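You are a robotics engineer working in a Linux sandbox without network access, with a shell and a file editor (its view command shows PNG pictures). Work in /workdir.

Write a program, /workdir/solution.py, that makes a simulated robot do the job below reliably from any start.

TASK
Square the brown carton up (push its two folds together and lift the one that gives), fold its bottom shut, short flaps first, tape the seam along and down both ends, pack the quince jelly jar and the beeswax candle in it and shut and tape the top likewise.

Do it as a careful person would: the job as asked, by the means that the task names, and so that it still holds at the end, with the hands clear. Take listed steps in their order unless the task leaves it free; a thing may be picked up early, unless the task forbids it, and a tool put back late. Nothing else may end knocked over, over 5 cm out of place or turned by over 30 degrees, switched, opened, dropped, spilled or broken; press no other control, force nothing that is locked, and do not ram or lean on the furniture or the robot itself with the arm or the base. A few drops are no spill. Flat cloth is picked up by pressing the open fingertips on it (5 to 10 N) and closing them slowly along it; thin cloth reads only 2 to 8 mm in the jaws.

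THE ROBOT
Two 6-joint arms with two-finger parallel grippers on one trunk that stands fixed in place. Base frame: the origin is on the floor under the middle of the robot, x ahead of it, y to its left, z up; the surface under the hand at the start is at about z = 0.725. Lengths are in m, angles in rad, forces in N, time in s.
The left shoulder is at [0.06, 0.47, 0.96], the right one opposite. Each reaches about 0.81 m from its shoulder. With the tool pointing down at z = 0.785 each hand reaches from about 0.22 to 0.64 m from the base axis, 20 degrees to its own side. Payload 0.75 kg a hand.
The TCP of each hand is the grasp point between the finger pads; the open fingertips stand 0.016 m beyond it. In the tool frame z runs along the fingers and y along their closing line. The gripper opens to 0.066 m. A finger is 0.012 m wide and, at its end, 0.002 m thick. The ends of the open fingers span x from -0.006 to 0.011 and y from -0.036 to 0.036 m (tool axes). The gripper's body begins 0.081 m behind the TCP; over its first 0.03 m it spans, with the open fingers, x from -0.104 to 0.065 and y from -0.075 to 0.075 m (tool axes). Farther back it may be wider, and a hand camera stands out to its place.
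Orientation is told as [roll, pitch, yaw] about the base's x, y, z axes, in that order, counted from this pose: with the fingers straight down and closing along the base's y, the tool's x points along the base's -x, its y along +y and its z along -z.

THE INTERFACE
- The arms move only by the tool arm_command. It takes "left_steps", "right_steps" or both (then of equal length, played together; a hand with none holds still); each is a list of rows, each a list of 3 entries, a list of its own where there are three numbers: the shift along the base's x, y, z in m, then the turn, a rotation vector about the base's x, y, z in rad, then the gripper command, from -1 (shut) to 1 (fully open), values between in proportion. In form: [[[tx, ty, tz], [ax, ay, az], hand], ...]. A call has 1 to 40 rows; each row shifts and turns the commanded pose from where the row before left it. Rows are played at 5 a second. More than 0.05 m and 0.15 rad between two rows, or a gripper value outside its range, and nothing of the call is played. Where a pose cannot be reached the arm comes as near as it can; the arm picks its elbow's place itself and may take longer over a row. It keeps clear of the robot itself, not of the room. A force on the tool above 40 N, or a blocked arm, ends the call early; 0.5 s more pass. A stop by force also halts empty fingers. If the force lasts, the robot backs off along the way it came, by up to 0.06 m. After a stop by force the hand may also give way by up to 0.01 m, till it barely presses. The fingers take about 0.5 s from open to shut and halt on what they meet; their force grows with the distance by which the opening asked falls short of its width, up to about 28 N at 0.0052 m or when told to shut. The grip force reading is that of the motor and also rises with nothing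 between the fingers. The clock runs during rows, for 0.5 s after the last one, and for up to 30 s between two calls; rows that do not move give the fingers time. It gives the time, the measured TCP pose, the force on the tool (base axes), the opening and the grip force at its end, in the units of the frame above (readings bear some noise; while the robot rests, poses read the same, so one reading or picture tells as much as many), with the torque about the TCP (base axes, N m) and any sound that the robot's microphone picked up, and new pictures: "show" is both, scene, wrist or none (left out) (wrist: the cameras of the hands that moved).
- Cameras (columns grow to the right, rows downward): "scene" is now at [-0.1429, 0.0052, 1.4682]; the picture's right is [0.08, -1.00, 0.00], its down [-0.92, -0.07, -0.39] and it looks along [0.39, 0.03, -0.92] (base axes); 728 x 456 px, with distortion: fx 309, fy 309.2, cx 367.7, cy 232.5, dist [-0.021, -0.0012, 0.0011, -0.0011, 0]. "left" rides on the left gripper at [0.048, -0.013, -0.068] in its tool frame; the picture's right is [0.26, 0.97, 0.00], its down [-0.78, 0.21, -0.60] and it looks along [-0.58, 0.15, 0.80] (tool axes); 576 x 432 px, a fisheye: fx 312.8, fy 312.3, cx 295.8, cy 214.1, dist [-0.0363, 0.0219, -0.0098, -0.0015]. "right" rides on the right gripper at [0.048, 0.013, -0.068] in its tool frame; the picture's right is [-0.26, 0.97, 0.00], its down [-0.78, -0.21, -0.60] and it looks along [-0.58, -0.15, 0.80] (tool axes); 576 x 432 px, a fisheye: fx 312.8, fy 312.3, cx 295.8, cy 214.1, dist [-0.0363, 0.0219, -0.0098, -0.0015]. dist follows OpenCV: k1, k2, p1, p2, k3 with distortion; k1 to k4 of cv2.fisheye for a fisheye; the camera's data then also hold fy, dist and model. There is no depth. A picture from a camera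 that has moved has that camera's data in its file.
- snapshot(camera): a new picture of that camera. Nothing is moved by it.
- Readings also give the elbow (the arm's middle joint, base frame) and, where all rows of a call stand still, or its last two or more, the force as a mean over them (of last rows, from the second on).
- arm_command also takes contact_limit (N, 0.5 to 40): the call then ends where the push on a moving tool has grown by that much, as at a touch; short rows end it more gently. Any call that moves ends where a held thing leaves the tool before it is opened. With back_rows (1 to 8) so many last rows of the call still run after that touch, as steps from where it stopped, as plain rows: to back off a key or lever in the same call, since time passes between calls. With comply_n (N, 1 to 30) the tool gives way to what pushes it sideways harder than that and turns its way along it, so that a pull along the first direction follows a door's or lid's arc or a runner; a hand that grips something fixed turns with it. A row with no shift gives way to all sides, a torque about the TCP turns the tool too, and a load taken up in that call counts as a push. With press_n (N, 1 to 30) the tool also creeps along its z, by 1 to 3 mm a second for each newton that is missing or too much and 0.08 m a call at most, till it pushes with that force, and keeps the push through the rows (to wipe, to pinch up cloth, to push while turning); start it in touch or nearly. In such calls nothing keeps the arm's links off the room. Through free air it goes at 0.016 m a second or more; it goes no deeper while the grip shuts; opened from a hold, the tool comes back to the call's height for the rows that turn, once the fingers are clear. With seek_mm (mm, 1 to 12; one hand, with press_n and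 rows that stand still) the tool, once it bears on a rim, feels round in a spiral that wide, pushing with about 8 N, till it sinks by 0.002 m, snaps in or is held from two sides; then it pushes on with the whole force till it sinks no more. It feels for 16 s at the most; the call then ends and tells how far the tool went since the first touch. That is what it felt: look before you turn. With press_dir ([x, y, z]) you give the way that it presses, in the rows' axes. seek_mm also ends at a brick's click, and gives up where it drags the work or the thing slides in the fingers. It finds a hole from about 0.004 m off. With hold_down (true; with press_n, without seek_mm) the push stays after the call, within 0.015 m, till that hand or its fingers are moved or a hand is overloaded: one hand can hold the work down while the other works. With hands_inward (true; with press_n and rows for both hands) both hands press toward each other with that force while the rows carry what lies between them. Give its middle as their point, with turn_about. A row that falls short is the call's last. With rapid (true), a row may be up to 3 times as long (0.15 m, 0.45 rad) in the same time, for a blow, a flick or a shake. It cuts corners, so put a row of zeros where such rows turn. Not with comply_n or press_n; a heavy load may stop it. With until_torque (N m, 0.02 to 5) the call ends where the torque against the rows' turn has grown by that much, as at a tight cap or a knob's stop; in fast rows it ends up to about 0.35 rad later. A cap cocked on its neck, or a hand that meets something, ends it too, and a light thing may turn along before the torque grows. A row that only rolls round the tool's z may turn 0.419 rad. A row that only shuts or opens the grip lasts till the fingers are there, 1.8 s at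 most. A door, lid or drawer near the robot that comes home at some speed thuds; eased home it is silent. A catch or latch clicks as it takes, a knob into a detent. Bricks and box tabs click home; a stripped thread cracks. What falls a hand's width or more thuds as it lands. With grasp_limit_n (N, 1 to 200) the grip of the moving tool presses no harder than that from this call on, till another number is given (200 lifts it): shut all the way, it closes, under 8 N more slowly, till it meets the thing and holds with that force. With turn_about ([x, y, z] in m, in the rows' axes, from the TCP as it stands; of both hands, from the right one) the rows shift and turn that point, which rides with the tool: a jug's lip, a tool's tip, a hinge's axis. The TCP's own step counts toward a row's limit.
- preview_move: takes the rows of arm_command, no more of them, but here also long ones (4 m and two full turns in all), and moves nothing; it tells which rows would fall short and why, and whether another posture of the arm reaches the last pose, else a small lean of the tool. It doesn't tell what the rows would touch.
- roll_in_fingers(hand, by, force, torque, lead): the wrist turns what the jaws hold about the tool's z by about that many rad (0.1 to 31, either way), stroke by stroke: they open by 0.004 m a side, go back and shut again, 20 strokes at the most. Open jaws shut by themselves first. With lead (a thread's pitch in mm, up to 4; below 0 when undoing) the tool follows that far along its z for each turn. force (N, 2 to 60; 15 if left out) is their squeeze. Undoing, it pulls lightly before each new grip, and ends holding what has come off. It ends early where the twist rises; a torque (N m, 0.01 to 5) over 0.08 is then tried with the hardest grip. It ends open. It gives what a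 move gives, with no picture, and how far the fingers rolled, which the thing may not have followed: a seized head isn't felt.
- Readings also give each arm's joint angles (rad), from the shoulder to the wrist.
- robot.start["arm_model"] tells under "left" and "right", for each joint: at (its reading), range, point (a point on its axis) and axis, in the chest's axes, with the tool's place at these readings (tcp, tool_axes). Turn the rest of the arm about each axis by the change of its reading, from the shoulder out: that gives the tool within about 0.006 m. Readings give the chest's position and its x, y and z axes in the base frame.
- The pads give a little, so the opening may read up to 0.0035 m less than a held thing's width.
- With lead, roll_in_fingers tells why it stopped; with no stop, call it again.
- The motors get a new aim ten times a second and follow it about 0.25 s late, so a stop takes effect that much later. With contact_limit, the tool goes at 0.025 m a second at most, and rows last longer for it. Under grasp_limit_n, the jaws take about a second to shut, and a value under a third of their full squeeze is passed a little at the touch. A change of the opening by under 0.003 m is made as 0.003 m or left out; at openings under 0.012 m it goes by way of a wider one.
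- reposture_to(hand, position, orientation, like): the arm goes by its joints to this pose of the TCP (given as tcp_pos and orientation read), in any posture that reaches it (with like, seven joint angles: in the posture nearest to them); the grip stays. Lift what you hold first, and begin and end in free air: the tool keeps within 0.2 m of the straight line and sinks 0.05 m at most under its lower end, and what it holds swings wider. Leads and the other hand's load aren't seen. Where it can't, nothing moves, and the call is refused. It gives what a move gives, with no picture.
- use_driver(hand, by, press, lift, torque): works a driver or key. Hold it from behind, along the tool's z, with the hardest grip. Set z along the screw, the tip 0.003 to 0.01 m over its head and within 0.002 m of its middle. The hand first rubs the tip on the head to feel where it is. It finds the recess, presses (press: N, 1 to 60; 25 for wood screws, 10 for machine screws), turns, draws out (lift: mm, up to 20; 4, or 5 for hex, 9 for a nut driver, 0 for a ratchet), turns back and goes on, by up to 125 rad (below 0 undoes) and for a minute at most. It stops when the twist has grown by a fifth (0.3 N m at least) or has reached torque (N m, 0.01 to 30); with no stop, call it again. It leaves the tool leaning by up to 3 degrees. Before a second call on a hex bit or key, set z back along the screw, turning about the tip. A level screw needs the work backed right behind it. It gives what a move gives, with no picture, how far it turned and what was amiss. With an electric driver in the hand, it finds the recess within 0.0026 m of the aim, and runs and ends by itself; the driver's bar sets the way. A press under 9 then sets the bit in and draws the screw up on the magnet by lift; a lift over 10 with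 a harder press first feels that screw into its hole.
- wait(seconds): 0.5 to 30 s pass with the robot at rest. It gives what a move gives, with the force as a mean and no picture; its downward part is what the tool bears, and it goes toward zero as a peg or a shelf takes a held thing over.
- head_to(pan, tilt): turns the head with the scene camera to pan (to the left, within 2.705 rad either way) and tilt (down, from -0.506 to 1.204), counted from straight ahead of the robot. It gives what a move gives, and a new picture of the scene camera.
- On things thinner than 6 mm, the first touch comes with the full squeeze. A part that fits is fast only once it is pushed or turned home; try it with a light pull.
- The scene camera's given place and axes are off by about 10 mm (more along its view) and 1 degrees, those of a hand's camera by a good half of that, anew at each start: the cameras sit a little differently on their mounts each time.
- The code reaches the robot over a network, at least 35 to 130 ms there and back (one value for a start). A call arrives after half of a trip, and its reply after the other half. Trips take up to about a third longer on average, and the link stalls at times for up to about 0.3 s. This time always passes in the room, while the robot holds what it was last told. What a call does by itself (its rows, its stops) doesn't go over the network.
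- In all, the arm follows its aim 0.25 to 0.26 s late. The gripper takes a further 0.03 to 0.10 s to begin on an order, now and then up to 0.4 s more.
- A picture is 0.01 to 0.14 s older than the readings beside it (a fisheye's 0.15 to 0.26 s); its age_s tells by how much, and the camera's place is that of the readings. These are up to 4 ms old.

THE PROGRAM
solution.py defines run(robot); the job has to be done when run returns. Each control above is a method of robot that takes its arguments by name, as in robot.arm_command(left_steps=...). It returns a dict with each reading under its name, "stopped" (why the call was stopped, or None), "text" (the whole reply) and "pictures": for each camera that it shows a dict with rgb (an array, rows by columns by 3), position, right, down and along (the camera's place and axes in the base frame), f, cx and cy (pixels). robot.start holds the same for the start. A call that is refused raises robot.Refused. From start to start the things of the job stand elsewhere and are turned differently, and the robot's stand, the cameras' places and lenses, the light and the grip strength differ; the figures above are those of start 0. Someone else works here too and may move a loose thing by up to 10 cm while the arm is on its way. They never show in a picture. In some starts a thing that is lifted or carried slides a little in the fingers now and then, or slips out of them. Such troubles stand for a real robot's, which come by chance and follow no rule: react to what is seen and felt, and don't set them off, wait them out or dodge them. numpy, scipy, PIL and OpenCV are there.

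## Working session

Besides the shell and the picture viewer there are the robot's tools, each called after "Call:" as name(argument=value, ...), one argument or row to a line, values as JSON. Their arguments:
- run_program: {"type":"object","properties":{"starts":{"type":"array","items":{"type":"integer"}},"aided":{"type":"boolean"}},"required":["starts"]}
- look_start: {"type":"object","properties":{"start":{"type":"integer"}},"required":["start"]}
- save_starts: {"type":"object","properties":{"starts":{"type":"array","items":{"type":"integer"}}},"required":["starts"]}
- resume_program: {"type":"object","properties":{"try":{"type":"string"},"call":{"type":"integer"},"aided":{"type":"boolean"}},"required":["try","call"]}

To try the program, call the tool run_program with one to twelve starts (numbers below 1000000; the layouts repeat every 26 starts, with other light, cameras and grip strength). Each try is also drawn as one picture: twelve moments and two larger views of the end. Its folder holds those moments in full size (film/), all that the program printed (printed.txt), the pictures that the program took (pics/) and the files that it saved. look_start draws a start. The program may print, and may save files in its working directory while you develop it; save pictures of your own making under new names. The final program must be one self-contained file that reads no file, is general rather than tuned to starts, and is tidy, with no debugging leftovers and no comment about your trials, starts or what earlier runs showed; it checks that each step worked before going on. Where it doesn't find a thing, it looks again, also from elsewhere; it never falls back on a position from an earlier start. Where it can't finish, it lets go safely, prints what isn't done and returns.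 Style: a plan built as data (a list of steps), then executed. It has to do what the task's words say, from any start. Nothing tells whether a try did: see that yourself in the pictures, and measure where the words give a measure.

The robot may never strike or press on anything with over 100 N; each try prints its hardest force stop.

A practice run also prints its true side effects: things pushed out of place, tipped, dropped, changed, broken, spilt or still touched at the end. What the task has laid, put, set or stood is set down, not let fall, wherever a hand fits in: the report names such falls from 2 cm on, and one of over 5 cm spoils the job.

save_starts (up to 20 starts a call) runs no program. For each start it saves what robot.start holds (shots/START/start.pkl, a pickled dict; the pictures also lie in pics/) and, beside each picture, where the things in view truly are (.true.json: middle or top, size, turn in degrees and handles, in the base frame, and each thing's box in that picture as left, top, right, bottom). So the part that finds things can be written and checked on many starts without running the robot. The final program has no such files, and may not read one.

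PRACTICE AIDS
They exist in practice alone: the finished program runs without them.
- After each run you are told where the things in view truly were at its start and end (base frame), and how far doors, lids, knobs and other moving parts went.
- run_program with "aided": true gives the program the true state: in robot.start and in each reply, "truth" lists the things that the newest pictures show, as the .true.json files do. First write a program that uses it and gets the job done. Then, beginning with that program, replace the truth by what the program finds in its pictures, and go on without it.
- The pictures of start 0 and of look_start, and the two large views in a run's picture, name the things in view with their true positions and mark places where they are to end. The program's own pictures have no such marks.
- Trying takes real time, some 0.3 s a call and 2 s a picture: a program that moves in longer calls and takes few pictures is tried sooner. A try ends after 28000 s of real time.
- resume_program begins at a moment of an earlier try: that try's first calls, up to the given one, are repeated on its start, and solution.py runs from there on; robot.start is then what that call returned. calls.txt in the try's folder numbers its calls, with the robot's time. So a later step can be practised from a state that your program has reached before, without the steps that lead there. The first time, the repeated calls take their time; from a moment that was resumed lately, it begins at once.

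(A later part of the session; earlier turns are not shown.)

```bash
cd /workdir/dev; cat head.py kin.py arms.py model.py
```

```text
"""Squares a flat carton up, folds and tapes its bottom, packs a jar and a candle in it, and shuts and tapes its top.

The things are found by fitting models of their edges and colours to the pictures. The work itself is the list PLAN.
"""
from collections import Counter, namedtuple
from contextlib import suppress

import cv2
import numpy as np
from scipy.optimize import least_squares
from scipy.spatial import cKDTree
from scipy.spatial.transform import Rotation as Rot

X, Y, Z = np.eye(3)
DOWNWARD = np.diag([-1., 1., -1.])
rad = np.radians


def rot(v):
    return Rot.from_rotvec(v).as_matrix()


def rvec(R):
    return Rot.from_matrix(R).as_rotvec()


def Ry(angle):
    c, s = np.cos(angle), np.sin(angle)
    return np.array([[c, 0, s], [0, 1, 0], [-s, 0, c]])


def Rz(angle):
    c, s = np.cos(angle), np.sin(angle)
    return np.array([[c, -s, 0], [s, c, 0], [0, 0, 1]])


def unit(v):
    return np.asarray(v, float) / np.linalg.norm(v)


def clipped(v, limit):
    return v * min(1., limit / max(np.linalg.norm(v), 1e-9))


def frame(z, y):
    z = unit(z)
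    y = unit(y - z * (y @ z))
    return np.column_stack([np.cross(y, z), y, z])


HANDS, SIDE = ('left', 'right'), {'left': -1, 'right': 1}
SHOULDER = {h: np.array([.06, -SIDE[h] * .47, .96]) for h in HANDS}
UPPER_ARM, FOREARM, HAND = np.array([.06, 0, .3]), .3, .2
RANGE = np.array([[-3.054, 3.054], [-1.815, 1.2217], [.035, 3.1067], [-3.054, 3.054], [-1.8326, 2.199], [-3.054, 3.054]])
STIFFNESS = np.array([70., 250, 250, 80, 120, 15])
DRAG = np.array([.001, .012, .008, .003, .004, .005])
MOST_LAG = .105  # of the first joint behind its aim; with more, the arm counts as blocked


def links(hand, q):
    """The tool's place and axes, and the Jacobian."""
    side, shoulder = SIDE[hand], SHOULDER[hand]
    A = Rz(side * q[0])
    B = A @ Ry(q[1])
    C = B @ Ry(q[2])
    D = C @ Rz(side * q[3])
    R = D @ Ry(q[4]) @ Rz(side * q[5])
    elbow = shoulder + B @ UPPER_ARM
    wrist = elbow + FOREARM * C[:, 2]
    p = wrist + HAND * R[:, 2]
    axes = np.array([side * Z, A[:, 1], A[:, 1], side * C[:, 2], D[:, 1], side * R[:, 2]])
    return p, R, np.c_[np.cross(axes, p - np.array([shoulder, shoulder, elbow, elbow, wrist, wrist])), axes].T


def postures(hand, p, R):
    """The joint angles that reach a pose with the elbow up, for either bend of the wrist."""
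    side, wrist, upper = SIDE[hand], p - HAND * R[:, 2] - SHOULDER[hand], np.linalg.norm(UPPER_ARM)
    cosine = (wrist @ wrist - upper ** 2 - FOREARM ** 2) / (2 * upper * FOREARM)
    if abs(cosine) > 1:
        return []
    bearing, bend, crook = np.arctan2(wrist[1], wrist[0]), np.arccos(cosine), np.arctan2(UPPER_ARM[0], UPPER_ARM[2])
    lean = np.arctan2(np.hypot(*wrist[:2]), wrist[2]) - np.arctan2(FOREARM * np.sin(bend), upper + FOREARM * cosine)
    M = (Rz(bearing) @ Ry(lean + bend)).T @ R
    return [np.array([side * bearing, lean - crook, bend + crook, side * np.arctan2(s * M[1, 2], s * M[0, 2]),
                      s * np.arccos(np.clip(M[2, 2], -1, 1)), side * np.arctan2(s * M[2, 1], -s * M[2, 0])]) for s in (1, -1)]


class Trouble(Exception):
    """A step did not work."""


def demand(condition, otherwise):
    if not condition:
        raise Trouble(otherwise)


class Way:
    """A pose of a hand, with the wrench that it is to exert there and its grip command."""

    def __init__(self, p, R, force=(0, 0, 0), grip=None, torque=(0, 0, 0)):
        self.p, self.R, self.grip = np.array(p, float), R, grip
        self.wrench = np.r_[force, torque].astype(float)

    def moved(self, shift=0., force=(0, 0, 0), grip=None):
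        return Way(self.p + shift, self.R, force, grip)

    def toward(self, other, k):
        mix = self.wrench + k * (other.wrench - self.wrench)
        R = rot(k * rvec(other.R @ self.R.T)) @ self.R
        return Way(self.p + k * (other.p - self.p), R, mix[:3], other.grip, mix[3:])

    @property
    def tip(self):
        return self.p + .016 * self.R[:, 2]


def tip_at(point, R, force=(0, 0, 0), grip=None):
    return Way(point - .016 * R[:, 2], R, force, grip)


def eased(hand, way, reach=.58):
    """The same place, with the tool leaning toward its shoulder as far as the reach demands."""
    R = way.R
    for _ in range(90):
        wrist = way.tip - .216 * R[:, 2] - SHOULDER[hand]
        if np.linalg.norm(wrist) <= reach:
            break
        R = rot(.015 * unit(np.cross(R[:, 2], wrist))) @ R
    return Way(way.tip - .016 * R[:, 2], R, way.wrench[:3], way.grip, way.wrench[3:])


def allowed_postures(hand, way):
    allowed = [q for q in postures(hand, way.p, way.R) if np.all((RANGE[:, 0] < q) & (q < RANGE[:, 1]))]
    demand(allowed, f'the {hand} hand cannot reach {np.round(way.p, 3)}')
    return allowed


def next_posture(hand, way, before):
    q = min(allowed_postures(hand, way), key=lambda q: np.abs(q - before).sum())
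    demand(np.abs(q - before).max() < .8, f'the {hand} wrist would have to flip')
    return q


class Arms:
    """Moves the hands along poses, leading the soft joints by their friction and their load."""

    def __init__(self, robot):
        self.robot, self.last, self.sounds = robot, robot.start, []
        self.order, self.goal, self.q, self.lead, self.trim = {}, {}, {}, {}, {}
        self.grip, self.load = dict.fromkeys(HANDS, 1.), dict.fromkeys(HANDS)
        for h in HANDS:
            self.resync(h)

    def note(self, reply):
        if 'left_tcp_pos' in reply:
            self.last = reply
        self.sounds += str(reply.get('heard') or '').replace(',', ' ').split()
        return reply

    def at(self, h):
        return Way(self.last[h + '_tcp_pos'], Rot.from_euler('xyz', self.last[h + '_orientation']).as_matrix() @ DOWNWARD)

    def opening(self, h):
        return self.last[h + '_opening']

    def holds(self, h):
        return self.grip[h] < 0 and self.opening(h) > .0015

    def resync(self, h):
        """Starts afresh from where the hand stands."""
        self.order[h] = self.goal[h] = self.at(h)
        self.q[h], self.lead[h], self.trim[h] = np.delete(self.last[h + '_joint angles'], 2), np.zeros(6), np.zeros(6)

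    def absorb_trim(self, h):
        """Keeps a share of the last trim for good: it tells of an offset of the commanded pose."""
        d = .6 * self.trim[h]
        self.order[h] = Way(self.order[h].p - d[:3], rot(-d[3:]) @ self.order[h].R)
        self.trim[h] = np.zeros(6)

    def row(self, h, way):
        q = next_posture(h, way, self.q[h])
        self.lead[h] = np.clip(self.lead[h] + 8 * (q - self.q[h]), -DRAG, DRAG)
        wrench = way.wrench.copy()
        if self.load[h] is not None:
            weight, centre = self.load[h]
            wrench += weight * np.r_[Z, np.cross(way.R @ centre, Z)]
        J = links(h, q)[2]
        give = J.T @ wrench / STIFFNESS
        d = self.trim[h] + J @ (self.lead[h] + give * min(1., MOST_LAG / max(abs(give[0]), 1e-9)))
        shift = clipped(way.p + d[:3] - self.order[h].p, .0495)
        turn = clipped(rvec(rot(d[3:]) @ way.R @ self.order[h].R.T), .149)
        self.order[h] = Way(self.order[h].p + shift, rot(turn) @ self.order[h].R)
        self.goal[h], self.q[h] = way, q
        if way.grip is not None:
            self.grip[h] = float(way.grip)
        return [shift.tolist(), turn.tolist(), self.grip[h]]

    def move(self, ways, step=.03, turn=.11, keep_trim=False, **options):
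        """ways: for each hand a Way or a list of them. Tells whether a contact_limit ended it."""
        ways = {h: [self.goal[h]] + (w if isinstance(w, list) else [w]) for h, w in ways.items()}
        fine = {h: [] for h in ways}
        for legs in zip(*[zip(w, w[1:]) for w in ways.values()]):
            n = max(max(np.linalg.norm(b.p - a.p) / step, np.linalg.norm(rvec(b.R @ a.R.T)) / turn,
                        np.linalg.norm(b.wrench[:3] - a.wrench[:3]) / (400 * step)) for a, b in legs)
            n = max(1, int(np.ceil(n - 1e-6)))
            for h, (a, b) in zip(ways, legs):
                fine[h] += [eased(h, a.toward(b, k / n), .59) for k in range(1, n + 1)]
        for h in ways:
            q = self.q[h]
            for way in fine[h]:
                q = next_posture(h, way, q)
            if not keep_trim:
                self.absorb_trim(h)
        count = len(fine[h])
        for i in range(0, count, 40):
            rows = {h + '_steps': [self.row(h, way) for way in fine[h][i:i + 40]] for h in ways}
            reply = self.note(self.robot.arm_command(**rows, **options))
            why = reply['stopped'] or ('out of reach' if 'out of reach' in reply['text'] else None)
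            if why:
                for h in ways:
                    self.resync(h)
                demand('contact_limit' in options and 'left the tool' not in why, why)
                return True
        return False

    def settle(self, hands, within=.002, tries=3):
        """Trims the command till the hands, in free air, stand at their goals."""
        for _ in range(tries):
            off = [h for h in hands if np.linalg.norm(self.at(h).p - self.goal[h].p) > within]
            if not off:
                return
            for h in off:
                at, goal, J = self.at(h), self.goal[h], links(h, self.q[h])[2]
                miss = np.r_[clipped(goal.p - at.p, .015), clipped(rvec(goal.R @ at.R.T), .06)]
                turn = np.linalg.solve(J.T @ J + 1e-4 * np.eye(6), J.T @ miss)
                back = (turn * self.lead[h] < 0) & (np.abs(turn) > .002)
                self.lead[h] = np.where(back, .3 * self.lead[h], self.lead[h])
                self.trim[h] = self.trim[h] + .9 * miss
            self.move({h: self.goal[h] for h in off}, keep_trim=True)

    def place(self, ways, within=.002, **options):
        self.move(ways, **options)
        self.settle(ways, within)

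    def travel(self, ways, **options):
        """Goes by the joints, so that the wrists turn the way that they can."""
        ways = {h: eased(h, way, .59) for h, way in ways.items()}
        ends = {h: allowed_postures(h, way)[0] for h, way in ways.items()}
        n = 1 + int(max(np.abs(q - self.q[h]).max() for h, q in ends.items()) / .25)
        legs = {h: [Way(*links(h, self.q[h] + (q - self.q[h]) * k / n)[:2], grip=ways[h].grip) for k in range(1, n)] + [ways[h]]
                for h, q in ends.items()}
        self.move(legs, **options)

    def shift(self, h, shift, **options):
        return self.move({h: self.goal[h].moved(shift)}, **options)

    def touch(self, hands, level):
        """Lowers the hands till they meet something, which is expected with the fingertips at that level.
        A stop far above it may be the joints' friction, and is tried again harder. Tells the level met."""
        for limit in (4, 7, 10):
            drop = self.goal[hands[0]].tip[2] - level + .022
            demand(self.move({h: self.goal[h].moved(-drop * Z) for h in hands}, step=.004, contact_limit=limit), 'nothing was felt beneath the hand')
            met = self.at(hands[0]).tip[2]
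            if met < level + .011:
                break
        demand(met < level + .03, 'something is in the way of the hand')
        return met

    def set_grip(self, grips, rows=4, **options):
        self.grip.update(grips)
        steps = {h + '_steps': [[[0, 0, 0], [0, 0, 0], float(g)]] * rows for h, g in grips.items()}
        if self.note(self.robot.arm_command(**steps, **options))['stopped']:
            for h in grips:
                self.resync(h)

    def wait(self, seconds):
        self.note(self.robot.wait(seconds=seconds))


TABLE, TRAY = .725, .73
LONG, WIDE, WALL, FLAP, CARD = .2, .129, .101, .066, .0035
ROLLER, CELL = .012, LONG / 12
OPEN, SHORT_FOLDED, CREASED, SHUT = rad([[0, 0, 0, 0], [106, 106, 0, 0], [103, 103, 53, 53], [103, 103, 90, 90]])
HEIGHT = {'inverted': FLAP + WALL / 2, 'upright': .002 + WALL / 2}
JAR, CANDLE = 'quince jelly jar', 'beeswax candle'
ITEM_HEIGHT = {JAR: .066, CANDLE: .061}
# The gun's frame: the origin in its roller, x away from its handle, z up when it lies.
GUN_GRIP, GUN_NOSE, GUN_MASS = np.array([[-.2, .034, -.007], [.01, .034, -.029], [-.125, .045, 0]])


def heading(yaw):
    return np.array([np.cos(yaw), np.sin(yaw), 0.])


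def wrapped(angle):
    return (angle + np.pi) % (2 * np.pi) - np.pi


class Carton:
    """The carton lying, inverted or upright: its middle c, the way u of its long walls, d of its short walls
    and t of the end that is worked on. flaps: how far that end's left, right, near and far flaps are folded.
    taped: that end is or, if it lies, its far end."""

    def __init__(self, stance, x, y, yaw, angle=np.pi / 2, flaps=OPEN, taped=False):
        self.stance, self.x, self.y, self.yaw, self.angle = stance, x, y, yaw, angle
        self.flaps, self.taped = flaps, taped
        self.u = heading(yaw)
        if stance == 'lying':
            self.d, self.t = np.cos(angle) * self.u + np.sin(angle) * Z, np.cross(self.u, Z)
            self.c = np.array([x, y, TABLE + CARD / 2 + WIDE / 2 * np.sin(angle)])
        else:
            self.d, self.t = heading(yaw + angle), Z
            self.c = np.array([x, y, TABLE + HEIGHT[stance]])
        self.top, self.row = self.c + WALL / 2 * self.t, np.r_[x, y, yaw, angle, self.flaps[1:]]

    def but(self, **changes):
        names = 'stance', 'x', 'y', 'yaw', 'angle', 'flaps', 'taped'
        return Carton(**{**{name: getattr(self, name) for name in names}, **changes})

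    def toward(self, other, k):
        return self.but(**{n: getattr(self, n) + k * (getattr(other, n) - getattr(self, n)) for n in ('x', 'y', 'yaw', 'angle')})

    def off(self, other):
        return np.linalg.norm(self.c - other.c) + .1 * abs(self.yaw - other.yaw)

    def fold(self, hand):
        return self.c + SIDE[hand] * (LONG / 2 * self.u + WIDE / 2 * self.d)

    def on_seam(self, ahead, up=0.):
        """Where the roller's middle is when it rolls on the seam, so far toward the near end."""
        return self.top - ahead * self.u + (CARD / 2 + ROLLER + up) * Z

    def on_end(self, side, down):
        return self.top + side * (LONG / 2 + CARD + ROLLER) * self.u - down * Z


class Spot:
    """Where a thing is: the foot of the jar or the candle, or the middle and the yaw of the lying gun."""

    def __init__(self, p, yaw=0.):
        self.p, self.yaw = p, yaw

    def off(self, other):
        return max(np.linalg.norm(self.p - other.p), .08 * abs(wrapped(self.yaw - other.yaw)))

    def point(self, of_gun):
        return self.p + Rz(self.yaw) @ (of_gun - GUN_MASS)

    def turned(self, yaw, about):
        return Spot(self.point(about) - Rz(yaw) @ (about - GUN_MASS), yaw)
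```

```bash
cd /workdir/dev; cat eye1.py eye2.py eye3.py eye4.py
```

```text
BOARD = np.array([-.241, .168, .591, .851])


def blurred(image, sigma):
    return cv2.GaussianBlur(image, (0, 0), sigma)


def pixels(image, uv):
    """The image's values at rows of places between its pixels; nought outside it."""
    uv = uv.astype(np.float32)
    return cv2.remap(image, uv[..., 0], uv[..., 1], cv2.INTER_LINEAR)


class View:
    """A picture with its camera. mount: how far the camera is shifted and turned, in its own axes."""

    def __init__(self, picture, mount):
        self.fisheye, self.dist = picture.get('model') == 'fisheye', np.array(picture['dist'], float)
        scale = 1 / 3 if self.fisheye else 1
        self.rgb = cv2.resize(np.asarray(picture['rgb'], np.float32), None, fx=scale, fy=scale, interpolation=cv2.INTER_AREA)
        axes = Rot.from_matrix(np.column_stack([picture[k] for k in ('right', 'down', 'along')])).as_matrix()
        self.place, self.axes = picture['position'] + axes @ mount[:3], axes @ rot(mount[3:])
        self.focal = scale * np.array([picture['f'], picture['fy']])
        self.centre = scale * (np.array([picture['cx'], picture['cy']]) + .5) - .5

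    def project(self, points):
        q = (points - self.place) @ self.axes
        if self.fisheye:
            aside = np.hypot(q[..., :1], q[..., 1:2]) + 1e-9
            angle = np.minimum(np.arctan2(aside, q[..., 2:]), 1.4)
            return q[..., :2] / aside * angle * np.polyval([*self.dist[::-1], 1], angle ** 2) * self.focal + self.centre
        k1, k2, p1, p2, k3 = self.dist
        x, y = q[..., 0] / q[..., 2], q[..., 1] / q[..., 2]
        r2 = np.minimum(x * x + y * y, 4)
        grow = 1 + r2 * (k1 + r2 * (k2 + r2 * k3)) + 2 * (p1 * y + p2 * x)
        return np.stack([x * grow + p2 * r2, y * grow + p1 * r2], -1) * self.focal + self.centre

    def inside(self, uv, margin=2):
        return ((uv > margin) & (uv < np.array(self.rgb.shape[1::-1]) - 1 - margin)).all(-1)

    def across(self, points, tangents):
        """Where points of edges lie in the picture, and the way across the edges there."""
        uv = self.project(points)
        along = self.project(points + .001 * tangents) - uv
        return uv, along[..., ::-1] * [1, -1] / (np.linalg.norm(along, axis=-1, keepdims=True) + 1e-9)


def board_outline():
    back, front, side, top = BOARD
    corners = np.array([[front, side, top], [front, -side, top], [back, -side, top], [back, side, top]])
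    sides = list(zip(corners, np.roll(corners, -1, 0)))
    return np.vstack([np.linspace(a, b, 74)[2:-2] for a, b in sides]), np.repeat([unit(b - a) for a, b in sides], 70, 0)


def board_edges(view, reach):
    """Points of the outline of the robot's black board, where they are seen, and the way across the edge there."""
    points, tangents = board_outline()
    uv, out = view.across(points, tangents)
    offsets = np.arange(-reach, reach + .1, .25)
    ahead = ((points - view.place) @ view.axes[:, 2] > .2) & view.inside(uv, reach + 1)
    points, uv, out = points[ahead], uv[ahead], out[ahead]
    profile = pixels(blurred(view.rgb, .7), uv[:, None] + offsets[:, None] * out[:, None])
    if reach > 5:
        hue = profile / (profile.sum(-1, keepdims=True) + 20)
        hue -= hue.mean(-1, keepdims=True)
        coloured = np.linalg.norm(hue - np.median(hue[:, :8], (0, 1)), axis=-1) > .05
        found, good = offsets[coloured.argmax(1)], coloured.any(1) & ~coloured[:, 0]
    else:
        energy = (np.diff(profile, axis=1) ** 2).sum(-1) ** 2
        found, good = energy @ (offsets[1:] - .125) / (energy.sum(1) + 1e-9), energy.max(1) > 6 * energy[:, [0, -1]].max(1) + 4
    return points[good], (uv + found[:, None] * out)[good], out[good]


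def camera_mount(pictures):
    """How the scene camera truly sits, from the outline of the robot's own board."""
    mount = np.zeros(6)
    for reach in (28, 10, 3, 3):
        seen = [board_edges(View(picture, mount), reach) for picture in pictures]

        def misses(mount):
            off = [((View(picture, mount).project(points) - uv) * out).sum(1) for picture, (points, uv, out) in zip(pictures, seen)]
            return np.r_[np.concatenate(off) / (reach / 10), mount / [.02, .02, .03, .04, .04, .04]]
        mount = least_squares(misses, mount, loss='cauchy' if reach < 20 else 'soft_l1', x_scale=.01).x
    return mount


TABLE_COLOUR, TAPE = np.float32([230, 190, 145]), .048


def ramp(values, nought, one):
    return np.clip((values - nought) / (one - nought), 0, 1).astype(np.float32)


class Scene(View):
    """A view with its colours balanced on the table, and with maps of its edges' strength and slant."""

    def __init__(self, picture, mount):
        super().__init__(picture, mount)
        smooth = blurred(self.rgb, .7)
        table = pixels(smooth, self.project(grid(np.linspace(.26, .62, 40), np.linspace(-.5, .5, 80), [TABLE])[None]))[0]
        wood = (table[:, 0] > 1.05 * table[:, 1]) & (table[:, 0] > .6 * np.percentile(table[:, 0], 97))
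        red, green, blue = np.moveaxis(smooth * (TABLE_COLOUR / np.median(table[wood], 0) if wood.sum() > 20 else 1), -1, 0)
        self.light = red + green + blue
        self.warm, self.green = (red - blue) / (self.light + 40), (green - red) / (self.light + 40)
        grey = (np.abs(self.warm - .02) < .06) & (np.abs(self.green + .02) < .035) & (self.light < 500)
        _, parts, sizes, _ = cv2.connectedComponentsWithStats(cv2.morphologyEx(grey.astype(np.uint8), cv2.MORPH_OPEN, np.ones((4, 4), np.uint8)))
        self.robot = ((parts > 0) & (sizes[parts, cv2.CC_STAT_AREA] > 160)).astype(np.uint8)
        hidden = cv2.dilate(self.robot, np.ones((6, 6), np.uint8)).astype(np.float32)
        down, right = np.gradient(np.dstack([np.log(self.light + 60), 5 * self.warm, 3 * self.green]), axis=(0, 1))
        slant = blurred(np.dstack([(right * right - down * down).sum(-1), 2 * (right * down).sum(-1)]), .8)
        energy = np.linalg.norm(slant, axis=-1, keepdims=True) + 1e-9
        slant *= np.log1p(energy / .02 ** 2) ** .6 / energy * (1 - hidden[..., None])
        fine = np.dstack([slant, hidden]).astype(np.float32)
        self.maps = fine, blurred(fine, 1.3), blurred(fine, 2.5)
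        self.colours = {'green': ramp(self.green, 0, .05), 'orange': ramp(self.warm, .19, .25), 'pale': ramp(self.warm, .36, .26) * ramp(self.green, .04, .01),
                        'black': ramp(self.warm, .2, .14) * ramp(self.green, .05, .02) * ramp(self.light, 340, 250),
                        'white': ramp(self.warm, .1, .07) * ramp(self.green, .02, 0) * ramp(self.light, 450, 520)}

    def hue(self, colour, points):
        """For rows of points: what share of them has this colour."""
        return pixels(self.colours[colour], self.project(points)).mean(-1)

    def edginess(self, points, tangents, level):
        """For rows of points on edges: how well the picture bears each out, and how far it is hidden."""
        uv, n = self.across(points, tangents)
        a, b, hidden = np.moveaxis(pixels(self.maps[level], uv), -1, 0)
        return a * (n[..., 0] ** 2 - n[..., 1] ** 2) + 2 * b * n[..., 0] * n[..., 1], hidden


def climb(score, start, spread, levels=(2, 2, 1, 1, 1, 0, 0, 0, 0, 0, 0, 0), count=160):
    """The best parameters near start. score takes rows of them and how blurred a picture to use."""
    draw, mean, cov = np.random.default_rng(0), np.array(start, float), np.diag(np.square(spread) + 1e-12)
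    for level in levels:
        tried = mean + draw.standard_normal((count, len(mean))) @ np.linalg.cholesky(cov).T
        best = tried[np.argsort(-score(tried, level))[:count // 8]] - mean
        mean, cov = mean + best.mean(0), .25 * cov + .75 * best.T @ best / len(best)
    return mean


def peaks(tried, scores, apart, count):
    """The best few rows that lie apart from each other."""
    found = []
    for _ in range(count):
        found.append(tried[scores.argmax()])
        scores = np.where((np.abs(tried - found[-1]) < apart).all(1), -np.inf, scores)
    return found


def grid(*axes):
    return np.stack(np.meshgrid(*axes), -1).reshape(-1, len(axes))


class CartonModel:
    """The carton's panels and edges, as sums of its axes u, d and t, its walls' normals and its flaps' ways."""

    def __init__(self, carton):
        self.stance = carton.stance
        u, d, t, short, long, *flaps = np.eye(9)
        other_shut = carton.stance == 'upright' or (carton.stance == 'lying' and carton.taped)
        self.panels, lines = [], []
        for i, (side, is_long) in enumerate(((-1, 0), (1, 0), (-1, 1), (1, 1))):
            way, half, out = (u, LONG / 2, side * long) if is_long else (d, WIDE / 2, side * short)
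            middle = side * (WIDE / 2 * d if is_long else LONG / 2 * u) + CARD / 2 * out
            corner = middle - half * way - WALL / 2 * t
            self.panels.append((corner, 2 * half * way, WALL * t))
            if is_long:
                lines += [(corner + k * LONG * u + CARD / 2 * (2 * k - 1) * short, WALL * t, 1) for k in (0, 1)]
            ends = (1, flaps[i], carton.flaps[i] > .3), (-1, -out if other_shut else -t, other_shut)
            for end, flap, folded in ends:
                inset = 0 if is_long else .004
                hinge, width = middle + end * (WALL / 2 - inset) * t - (half - .002) * way, 2 * (half - .002) * way
                lines.append((hinge, width, 1 if folded else .4))
                if end > 0 or not other_shut:
                    self.panels.append((hinge, width, FLAP * flap))
                    lines += [(hinge, FLAP * flap, 1), (hinge + width, FLAP * flap, 1), (hinge + FLAP * flap, width, 1)]
        if carton.taped and carton.stance != 'lying':
            for edge in (-TAPE / 2 * d, TAPE / 2 * d):
                start = edge + (WALL + CARD) / 2 * t - (LONG / 2 + CARD) * u
                lines += [(start, (LONG + 2 * CARD) * u, 1), (start, -3 * CELL * t, 1)]
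        samples = [(a + k * b, b / np.abs(b).max(), weight) for a, b, weight in lines
                   for n in [int(np.abs(b).max() / .011)] for k in (np.arange(n) + .5) / n]
        self.points, self.tangents, self.weights = map(np.array, zip(*samples))

    def axes(self, rows):
        """rows: x, y, yaw, angle, and the folds of the short flaps, the near one and the far one."""
        x, y, yaw, angle, *folds = (column[:, None] for column in np.atleast_2d(rows).T)
        u, level = np.cos(yaw) * X + np.sin(yaw) * Y, np.cos(yaw) * Y - np.sin(yaw) * X
        up = Z + 0 * u
        long, t, z = (up, -level, CARD + WIDE / 2 * np.sin(angle)) if self.stance == 'lying' else (level, up, HEIGHT[self.stance])
        d, short = np.cos(angle) * u + np.sin(angle) * long, np.sin(angle) * u - np.cos(angle) * long
        flaps = [np.cos(fold) * t - np.sin(fold) * out for fold, out in zip([folds[0]] + folds, (-short, short, -long, long))]
        return (x * X + y * Y + (TABLE + z) * Z)[:, None], np.stack([u, d, t, short, long] + flaps, 1)

    def in_view(self, row, eye):
        """Which of the edges' points no panel hides."""
        centre, axes = (a[0] for a in self.axes(row))
        points, seen = centre + self.points @ axes, True
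        rays = eye - points
        for corner, a, b in np.array(self.panels) @ axes:
            normal = np.cross(a, b)
            far = (centre + corner - points) @ normal / (rays @ normal + 1e-12)
            on = (points + far[:, None] * rays - centre - corner) @ np.linalg.pinv([a, b])
            seen &= ~((far > .003) & (np.abs(on - .5) < .5).all(1))
        return seen

    def scorer(self, scene, row, every=1):
        """Scores rows of parameters by the edges that are in view at this one."""
        k = np.flatnonzero(self.in_view(row, scene.place))[::every]

        def score(rows, level, hidden_worth=.4):
            centre, axes = self.axes(rows)
            edge, hidden = scene.edginess(centre + self.points[k] @ axes, self.tangents[k] @ axes, level)
            return (edge + hidden_worth * hidden) @ self.weights[k] / self.weights[k].sum()
        return score

    def fit(self, scene, row, spread):
        row = climb(self.scorer(scene, row, 2), row, spread, (2, 1, 1, 1, 0, 0))
        row = climb(self.scorer(scene, row), row, .3 * spread, (0,) * 6)
        return self.scorer(scene, row)(row, 0)[0], row

    def sheared(self, row, angle, side):
        """The row with another angle, the near or the far wall staying in its place."""
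        new = row + np.r_[0, 0, 0, angle, 0, 0, 0]
        new[:2] += side * WIDE / 2 * (self.axes(new)[1][0, 1] - self.axes(row)[1][0, 1])[:2]
        return new


def find_carton(scene, prior, rigid=False):
    """The carton, in the stance of prior and within a hand's width of it, and how well it fits.
    If rigid, it keeps the shape of prior."""
    model, folds = CartonModel(prior), prior.flaps[1:]
    loose = np.where((folds > .3) & (folds[1] < 1.4), .1, .02) * (prior.stance != 'lying')

    def best(starts):
        fits = [model.fit(scene, row, np.r_[.004, .004, .035, np.r_[.04 * (row[3] > .1), loose] * (not rigid)]) for row in starts]
        return max(fits, key=lambda fit: fit[0])[1]
    angles = rad([2, 25, 50, 70, 88]) if prior.stance == 'lying' and not prior.taped else rad([80, 89, 98])
    starts, shifts = [prior.row], np.arange(-.128, .129, .008)
    for angle in [prior.angle] if rigid else angles:
        tried = grid(prior.x + shifts, prior.y + shifts, prior.yaw + rad(np.arange(-42, 43, 6)), [angle], *folds[:, None])
        scores = model.scorer(scene, tried[len(tried) // 2], 3)(tried, 2)
        starts += peaks(tried, scores, np.r_[.02, .02, .2, np.ones(4)], 2)
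    row = best(starts)
    if row[3] > .1 and not rigid:
        row = best([row] + [model.sheared(np.r_[row[:4], folds], angle, side) for angle in (-.12, .12) for side in (-1, 1)])
    return prior.but(x=row[0], y=row[1], yaw=row[2], angle=max(row[3], rad(2))), model.scorer(scene, row)(row, 0)[0]


class Rod:
    """A round rod or, with a higher power, a boxy one, along the last of its axes. colours: of its side and its ends."""

    def __init__(self, centre, size, colours, axes=np.eye(3), power=2):
        self.centre, self.half, self.colours, self.axes, self.power = np.array(centre), np.array(size) / 2, colours, axes, power
        turn = np.linspace(0, 2 * np.pi, int(np.clip(size[0] * 500, 14, 48)), endpoint=False) + .1
        ring = np.c_[np.cos(turn), np.sin(turn), 0 * turn]
        self.ring = ring / np.linalg.norm(ring, power, axis=1, keepdims=True) * self.half @ axes.T
        self.end, self.along = self.half[2] * axes[:, 2], np.linspace(-.9, .9, 2 + int(size[2] / .007))[:, None]

    def holds(self, points):
        q = np.abs((points - self.centre) @ self.axes) / (self.half - .0008)
        return (np.linalg.norm(q[..., :2], self.power, axis=-1) < 1) & (q[..., 2] < 1)

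    def edges(self, eye):
        """Points of the rims and of the outline seen from the eye, and their tangents."""
        way = np.cross(self.axes[:, 2], eye - self.centre) @ self.axes * self.half
        outline = np.sign(way) * np.abs(way) ** (1 / (self.power - 1))
        outline = outline / np.linalg.norm(outline, self.power) * self.half @ self.axes.T
        round_ = np.roll(self.ring, 1, 0) - np.roll(self.ring, -1, 0)
        points = [self.ring + self.end, self.ring - self.end, self.along * self.end + outline, self.along * self.end - outline]
        tangents = np.vstack([round_, round_, np.tile(self.end, (2 * len(self.along), 1))])
        return self.centre + np.vstack(points), tangents / np.linalg.norm(tangents, axis=1, keepdims=True)

    def patches(self):
        sides = [(self.ring[::2, None] + half * self.end).reshape(-1, 3) for half in np.array_split(.8 * self.along, 2)]
        ends = np.vstack([k * self.ring[::2] + end * self.end for k in (.5, .82) for end in (-1, 1)])
        return [(self.centre + points, self.colours[i // 2]) for i, points in enumerate(sides + [ends]) if self.colours[i // 2]]


def unhidden(points, eye, rods):
    rays = (eye - points) / np.linalg.norm(eye - points, axis=1, keepdims=True)
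    path = points + np.arange(0, .16, .002)[:, None, None] * rays
    return ~np.any([rod.holds(path).any(0) for rod in rods], 0)


def rods_scorer(scene, rods, pose, row, hiders=(), strict=False):
    """Scores rows of parameters by the edges and colours that are in view at this one. pose gives their origins and axes.
    If strict, no colour may be wanting."""
    origin, axes = (a[0] for a in pose(np.array([row])))

    def in_view(points):
        return unhidden(points, eye, rods) & unhidden(origin + points @ axes.T, scene.place, [*hiders, BOARD_ROD])
    eye = (scene.place - origin) @ axes
    points, tangents = (np.vstack(a) for a in zip(*[rod.edges(eye) for rod in rods]))
    points, tangents = (a[in_view(points)] for a in (points, tangents))
    patches = [(spots[seen], colour) for rod in rods for spots, colour in rod.patches() for seen in [in_view(spots)] if seen.sum() > 2]

    def score(rows, level, hidden_worth=.4):
        origin, axes = pose(rows)
        origin, axes = origin[:, None], axes.transpose(0, 2, 1)
        edge, hidden = scene.edginess(origin + points @ axes, tangents @ axes, level)
        hues = np.array([scene.hue(colour, origin + spots @ axes) for spots, colour in patches])
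        return ((edge + hidden_worth * hidden).mean(1) + 1.5 * hues.mean(0)) * (ramp(hues.min(0), 0, .6) if strict else 1)
    return score


BOARD_ROD = Rod([(BOARD[0] + BOARD[1]) / 2, 0, BOARD[3] - .005], [BOARD[1] - BOARD[0], 2 * BOARD[2], .01], (None, None), power=40)
GUN_ROLL = np.array([-.1055, .059, -.001])
GUN = [Rod(GUN_ROLL, [.105, .105, .049], ('orange', 'orange')),
       Rod(GUN_ROLL, [.072, .072, .052], (None, 'green')),
       Rod([0, 0, 0], [.024, .024, .052], (None, 'black')),
       Rod([-.231, .033, 0], [.034, .02, .125], ('green', 'green'), Ry(np.pi / 2), 4)]
ITEMS = {JAR: [Rod([0, 0, .0535], [.047, .047, .024], ('orange', 'orange')),
               Rod([0, 0, .021], [.047, .047, .042], (None, None)),
               Rod([0, 0, .027], [.048, .048, .027], ('pale', None))],
         CANDLE: [Rod([0, 0, .0275], [.046, .046, .055], ('orange', 'orange'))]}


def on_level(z):
    """Makes poses of rows of x, y and yaw."""
    return lambda rows: (np.c_[rows[:, :2], np.full(len(rows), z)], Rot.from_rotvec(rows[:, 2:] * Z).as_matrix())


def circle(radius, count=16):
    return radius * np.array([heading(a) for a in np.arange(count) * 2 * np.pi / count])


def find_gun(scene):
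    """The gun that lies on the table, and how well it fits."""
    pose, spots = on_level(TABLE + .029), grid(np.arange(.2, .7, .006), np.arange(-.62, .1, .006), [TABLE + .054])
    core, roll = (scene.hue(c, spots[:, None] + circle(r)) for c, r in (('green', .026), ('orange', .044)))
    middle = spots[(core + roll).argmax()]

    def about_roll(rows):
        origin, axes = pose(rows)
        return origin - axes @ (GUN_ROLL * [1, 1, 0]), axes
    rows = grid(middle[:1], middle[1:2], rad(np.arange(-180, 180, 10)))
    row = rows[rods_scorer(scene, GUN, about_roll, rows[18])(rows, 2).argmax()]
    score = rods_scorer(scene, GUN, about_roll, row)
    row = climb(score, row, [.005, .005, .09], (2, 1, 1, 0, 0, 0, 0), 80)
    return Spot(about_roll(row[None])[0][0] + Rz(row[2]) @ GUN_MASS, row[2]), score(row[None], 0, 0)[0]


def find_held_gun(scene, roller, axes, grip, hiders):
    """The gun's roller and axes near the given ones, and how well they fit. grip: where in it the hand holds it."""
    spread = np.array([.006, .0035, .005, .06, .12, .07])
    pivot = axes.T @ (grip - roller)

    def pose(rows):
        turned = axes @ Rot.from_rotvec(rows[:, 3:]).as_matrix()
        return grip + rows[:, :3] @ axes.T - turned @ pivot, turned

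    def fit(row, share, levels):
        score = rods_scorer(scene, GUN, pose, row, hiders)
        row = climb(lambda rows, level: score(rows, level) - .02 * ((rows / spread) ** 2).sum(1), row, share * spread, levels)
        return score(row[None], 0)[0], row
    row = max((fit(np.r_[0, 0, 0, 0, swivel, 0], .8, (2, 2, 1, 1, 1, 0)) for swivel in (-.14, 0, .14)), key=lambda fit: fit[0])[1]
    quality, row = fit(row, .3, (1, 0, 0, 0, 0, 0, 0))
    return tuple(a[0] for a in pose(row[None])), quality


def find_item(scene, name, around=(.45, .27), reach=.26):
    """A thing that stands on the tray or on the table, and how well it fits."""
    def scorer(row, z):
        return rods_scorer(scene, ITEMS[name], on_level(z), row, strict=True)

    def fit(row):
        z = TRAY if scene.hue('green', np.r_[row[:2], TRAY] + circle(.035)[None])[0] > .25 else TABLE
        score = scorer(row, z)
        row = climb(score, row, [.004, .004, 0], (1, 1, 0, 0, 0), 64)
        return Spot(np.r_[row[:2], z]), score(row[None], 0, 0)[0]
    shifts = np.arange(-reach, reach, .006)
    tried = grid(around[0] + shifts, around[1] + shifts, [0])
    return max(map(fit, peaks(tried, scorer(np.r_[around[:2], 0], TRAY)(tried, 1), [.02, .02, 1], 5)), key=lambda fit: fit[1])


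WORKING_GAZE, OTHER_GAZES = (0., .95), ((.4, 1.15), (-.4, 1.15))
ENOUGH = {'carton': 1.27, 'tape gun': 2.2, JAR: 2.7, CANDLE: 2.7}


class Eyes:
    def __init__(self, arms):
        self.arms, self.mount = arms, np.zeros(6)

    def gaze(self, pan, tilt):
        return self.arms.note(self.arms.robot.head_to(pan=pan, tilt=tilt))['pictures']['scene']

    def calibrate(self):
        self.mount = camera_mount([self.gaze(*gaze) for gaze in ((.6, 1.2), (-.6, 1.2), (0., 1.2), WORKING_GAZE)])

    def scene(self, camera='scene'):
        picture = self.arms.note(self.arms.robot.snapshot(camera=camera))['pictures'][camera]
        return Scene(picture, self.mount * (camera == 'scene'))

    def search(self, name, finder):
        """What the finder sees well enough, if need be with the head turned elsewhere."""
        found, quality = finder(self.scene())
        if quality < ENOUGH[name]:
            print('   not seen', name, 'q %.2f' % quality)  #D
            others = [finder(Scene(self.gaze(*gaze), self.mount)) for gaze in OTHER_GAZES]
            found, quality = max(others, key=lambda fit: fit[1])
            self.gaze(*WORKING_GAZE)
        self.report(name, found, quality)  #D
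        demand(quality >= ENOUGH[name], f'the {name} is not to be seen')
        return found

    def carton(self, priors):
        return self.search('carton', lambda scene: max((find_carton(scene, prior) for prior in priors), key=lambda fit: fit[1]))

    def carton_stayed(self, carton, within=.009):
        found, quality = find_carton(self.scene(), carton, rigid=True)
        if self.arms.now: self.arms.state()  #D
        print('   stayed? %.0f mm q %.2f' % (found.off(carton) * 1e3, quality))  #D
        return found.off(carton) < within and quality > 1.05

    def gun(self):
        return self.search('tape gun', find_gun)

    def gun_stayed(self, gun):
        found, quality = find_gun(self.scene())
        print('   gun stayed? %.0f mm q %.2f' % (found.off(gun) * 1e3, quality))  #D
        return found.off(gun) < .008 and quality > ENOUGH['tape gun']

    def held_gun(self, roller, axes, grip, box):
        """The gun's roller and axes; the given ones, if too little of it shows."""
        hider = Rod(box.top - .085 * Z, [LONG + 2 * CARD, WIDE + 2 * CARD, .17], (None, None), Rz(box.yaw), 40)
        seen, quality = find_held_gun(self.scene(), roller, axes, grip, [hider])
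        self.report('held', (seen, (roller, axes)), quality)  #D
        return seen if quality > 1.6 else (roller, axes)

    def item(self, name):
        return self.search(name, lambda scene: find_item(scene, name))

    def item_under_hand(self, name, item):
        found, quality = find_item(self.scene('left'), name, item.p, .04)
        print('   under hand q %.2f' % quality, np.round((found.p - item.p) * 1e3))  #D
        return found.off(item) < .02 and quality > 2.5

    def clutter(self):
        """Points of the table that other things take up, and those of them that tall things do."""
        scene, spots = self.scene(), grid(np.arange(.22, .8, .006), np.arange(-.45, .55, .006), [TABLE])
        specks = spots[:, None] + circle(.003, 4)
        tray = spots[(scene.hue('green', specks + .012 * Z) > .7) & (spots[:, 1] > 0)]
        tall = [spots[scene.hue('white', specks) > .7], X[None]]
        gun, quality = find_gun(scene)
        if quality > ENOUGH['tape gun']:
            tall += [gun.point(point)[None] for rod in GUN for point in rod.edges(Y + Z)[0]]
        for name in ITEMS:
            item, quality = find_item(scene, name)
            if quality > ENOUGH[name]:
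                tall.append(item.p + circle(.025))
        return np.vstack(tall + [tray])[:, :2], np.vstack(tall)[:, :2]

    def bare_pieces(self, box):
        """How many pieces of the strip are wanting on the seam and at the top of the near end."""
        scene = self.scene()
        seam = [box.top + (k - 5.5) * CELL * box.u + CARD / 2 * Z for k in range(12)]
        spots = np.array(seam + [box.top - (LONG / 2 + CARD) * box.u - down * Z for down in (.008, .023)])[:, None]
        on, beside = (scene.project(spots + np.outer([-aside, aside], box.d)) for aside in (.01, .043))
        orange = scene.warm + scene.light / 2200
        print('   tape', pixels(orange, on).mean(1).round(2), pixels(orange, beside).mean(1).round(2))  #D
        return int((pixels(orange, on).mean(1) < np.median(pixels(orange, beside)) + .075).sum())
```

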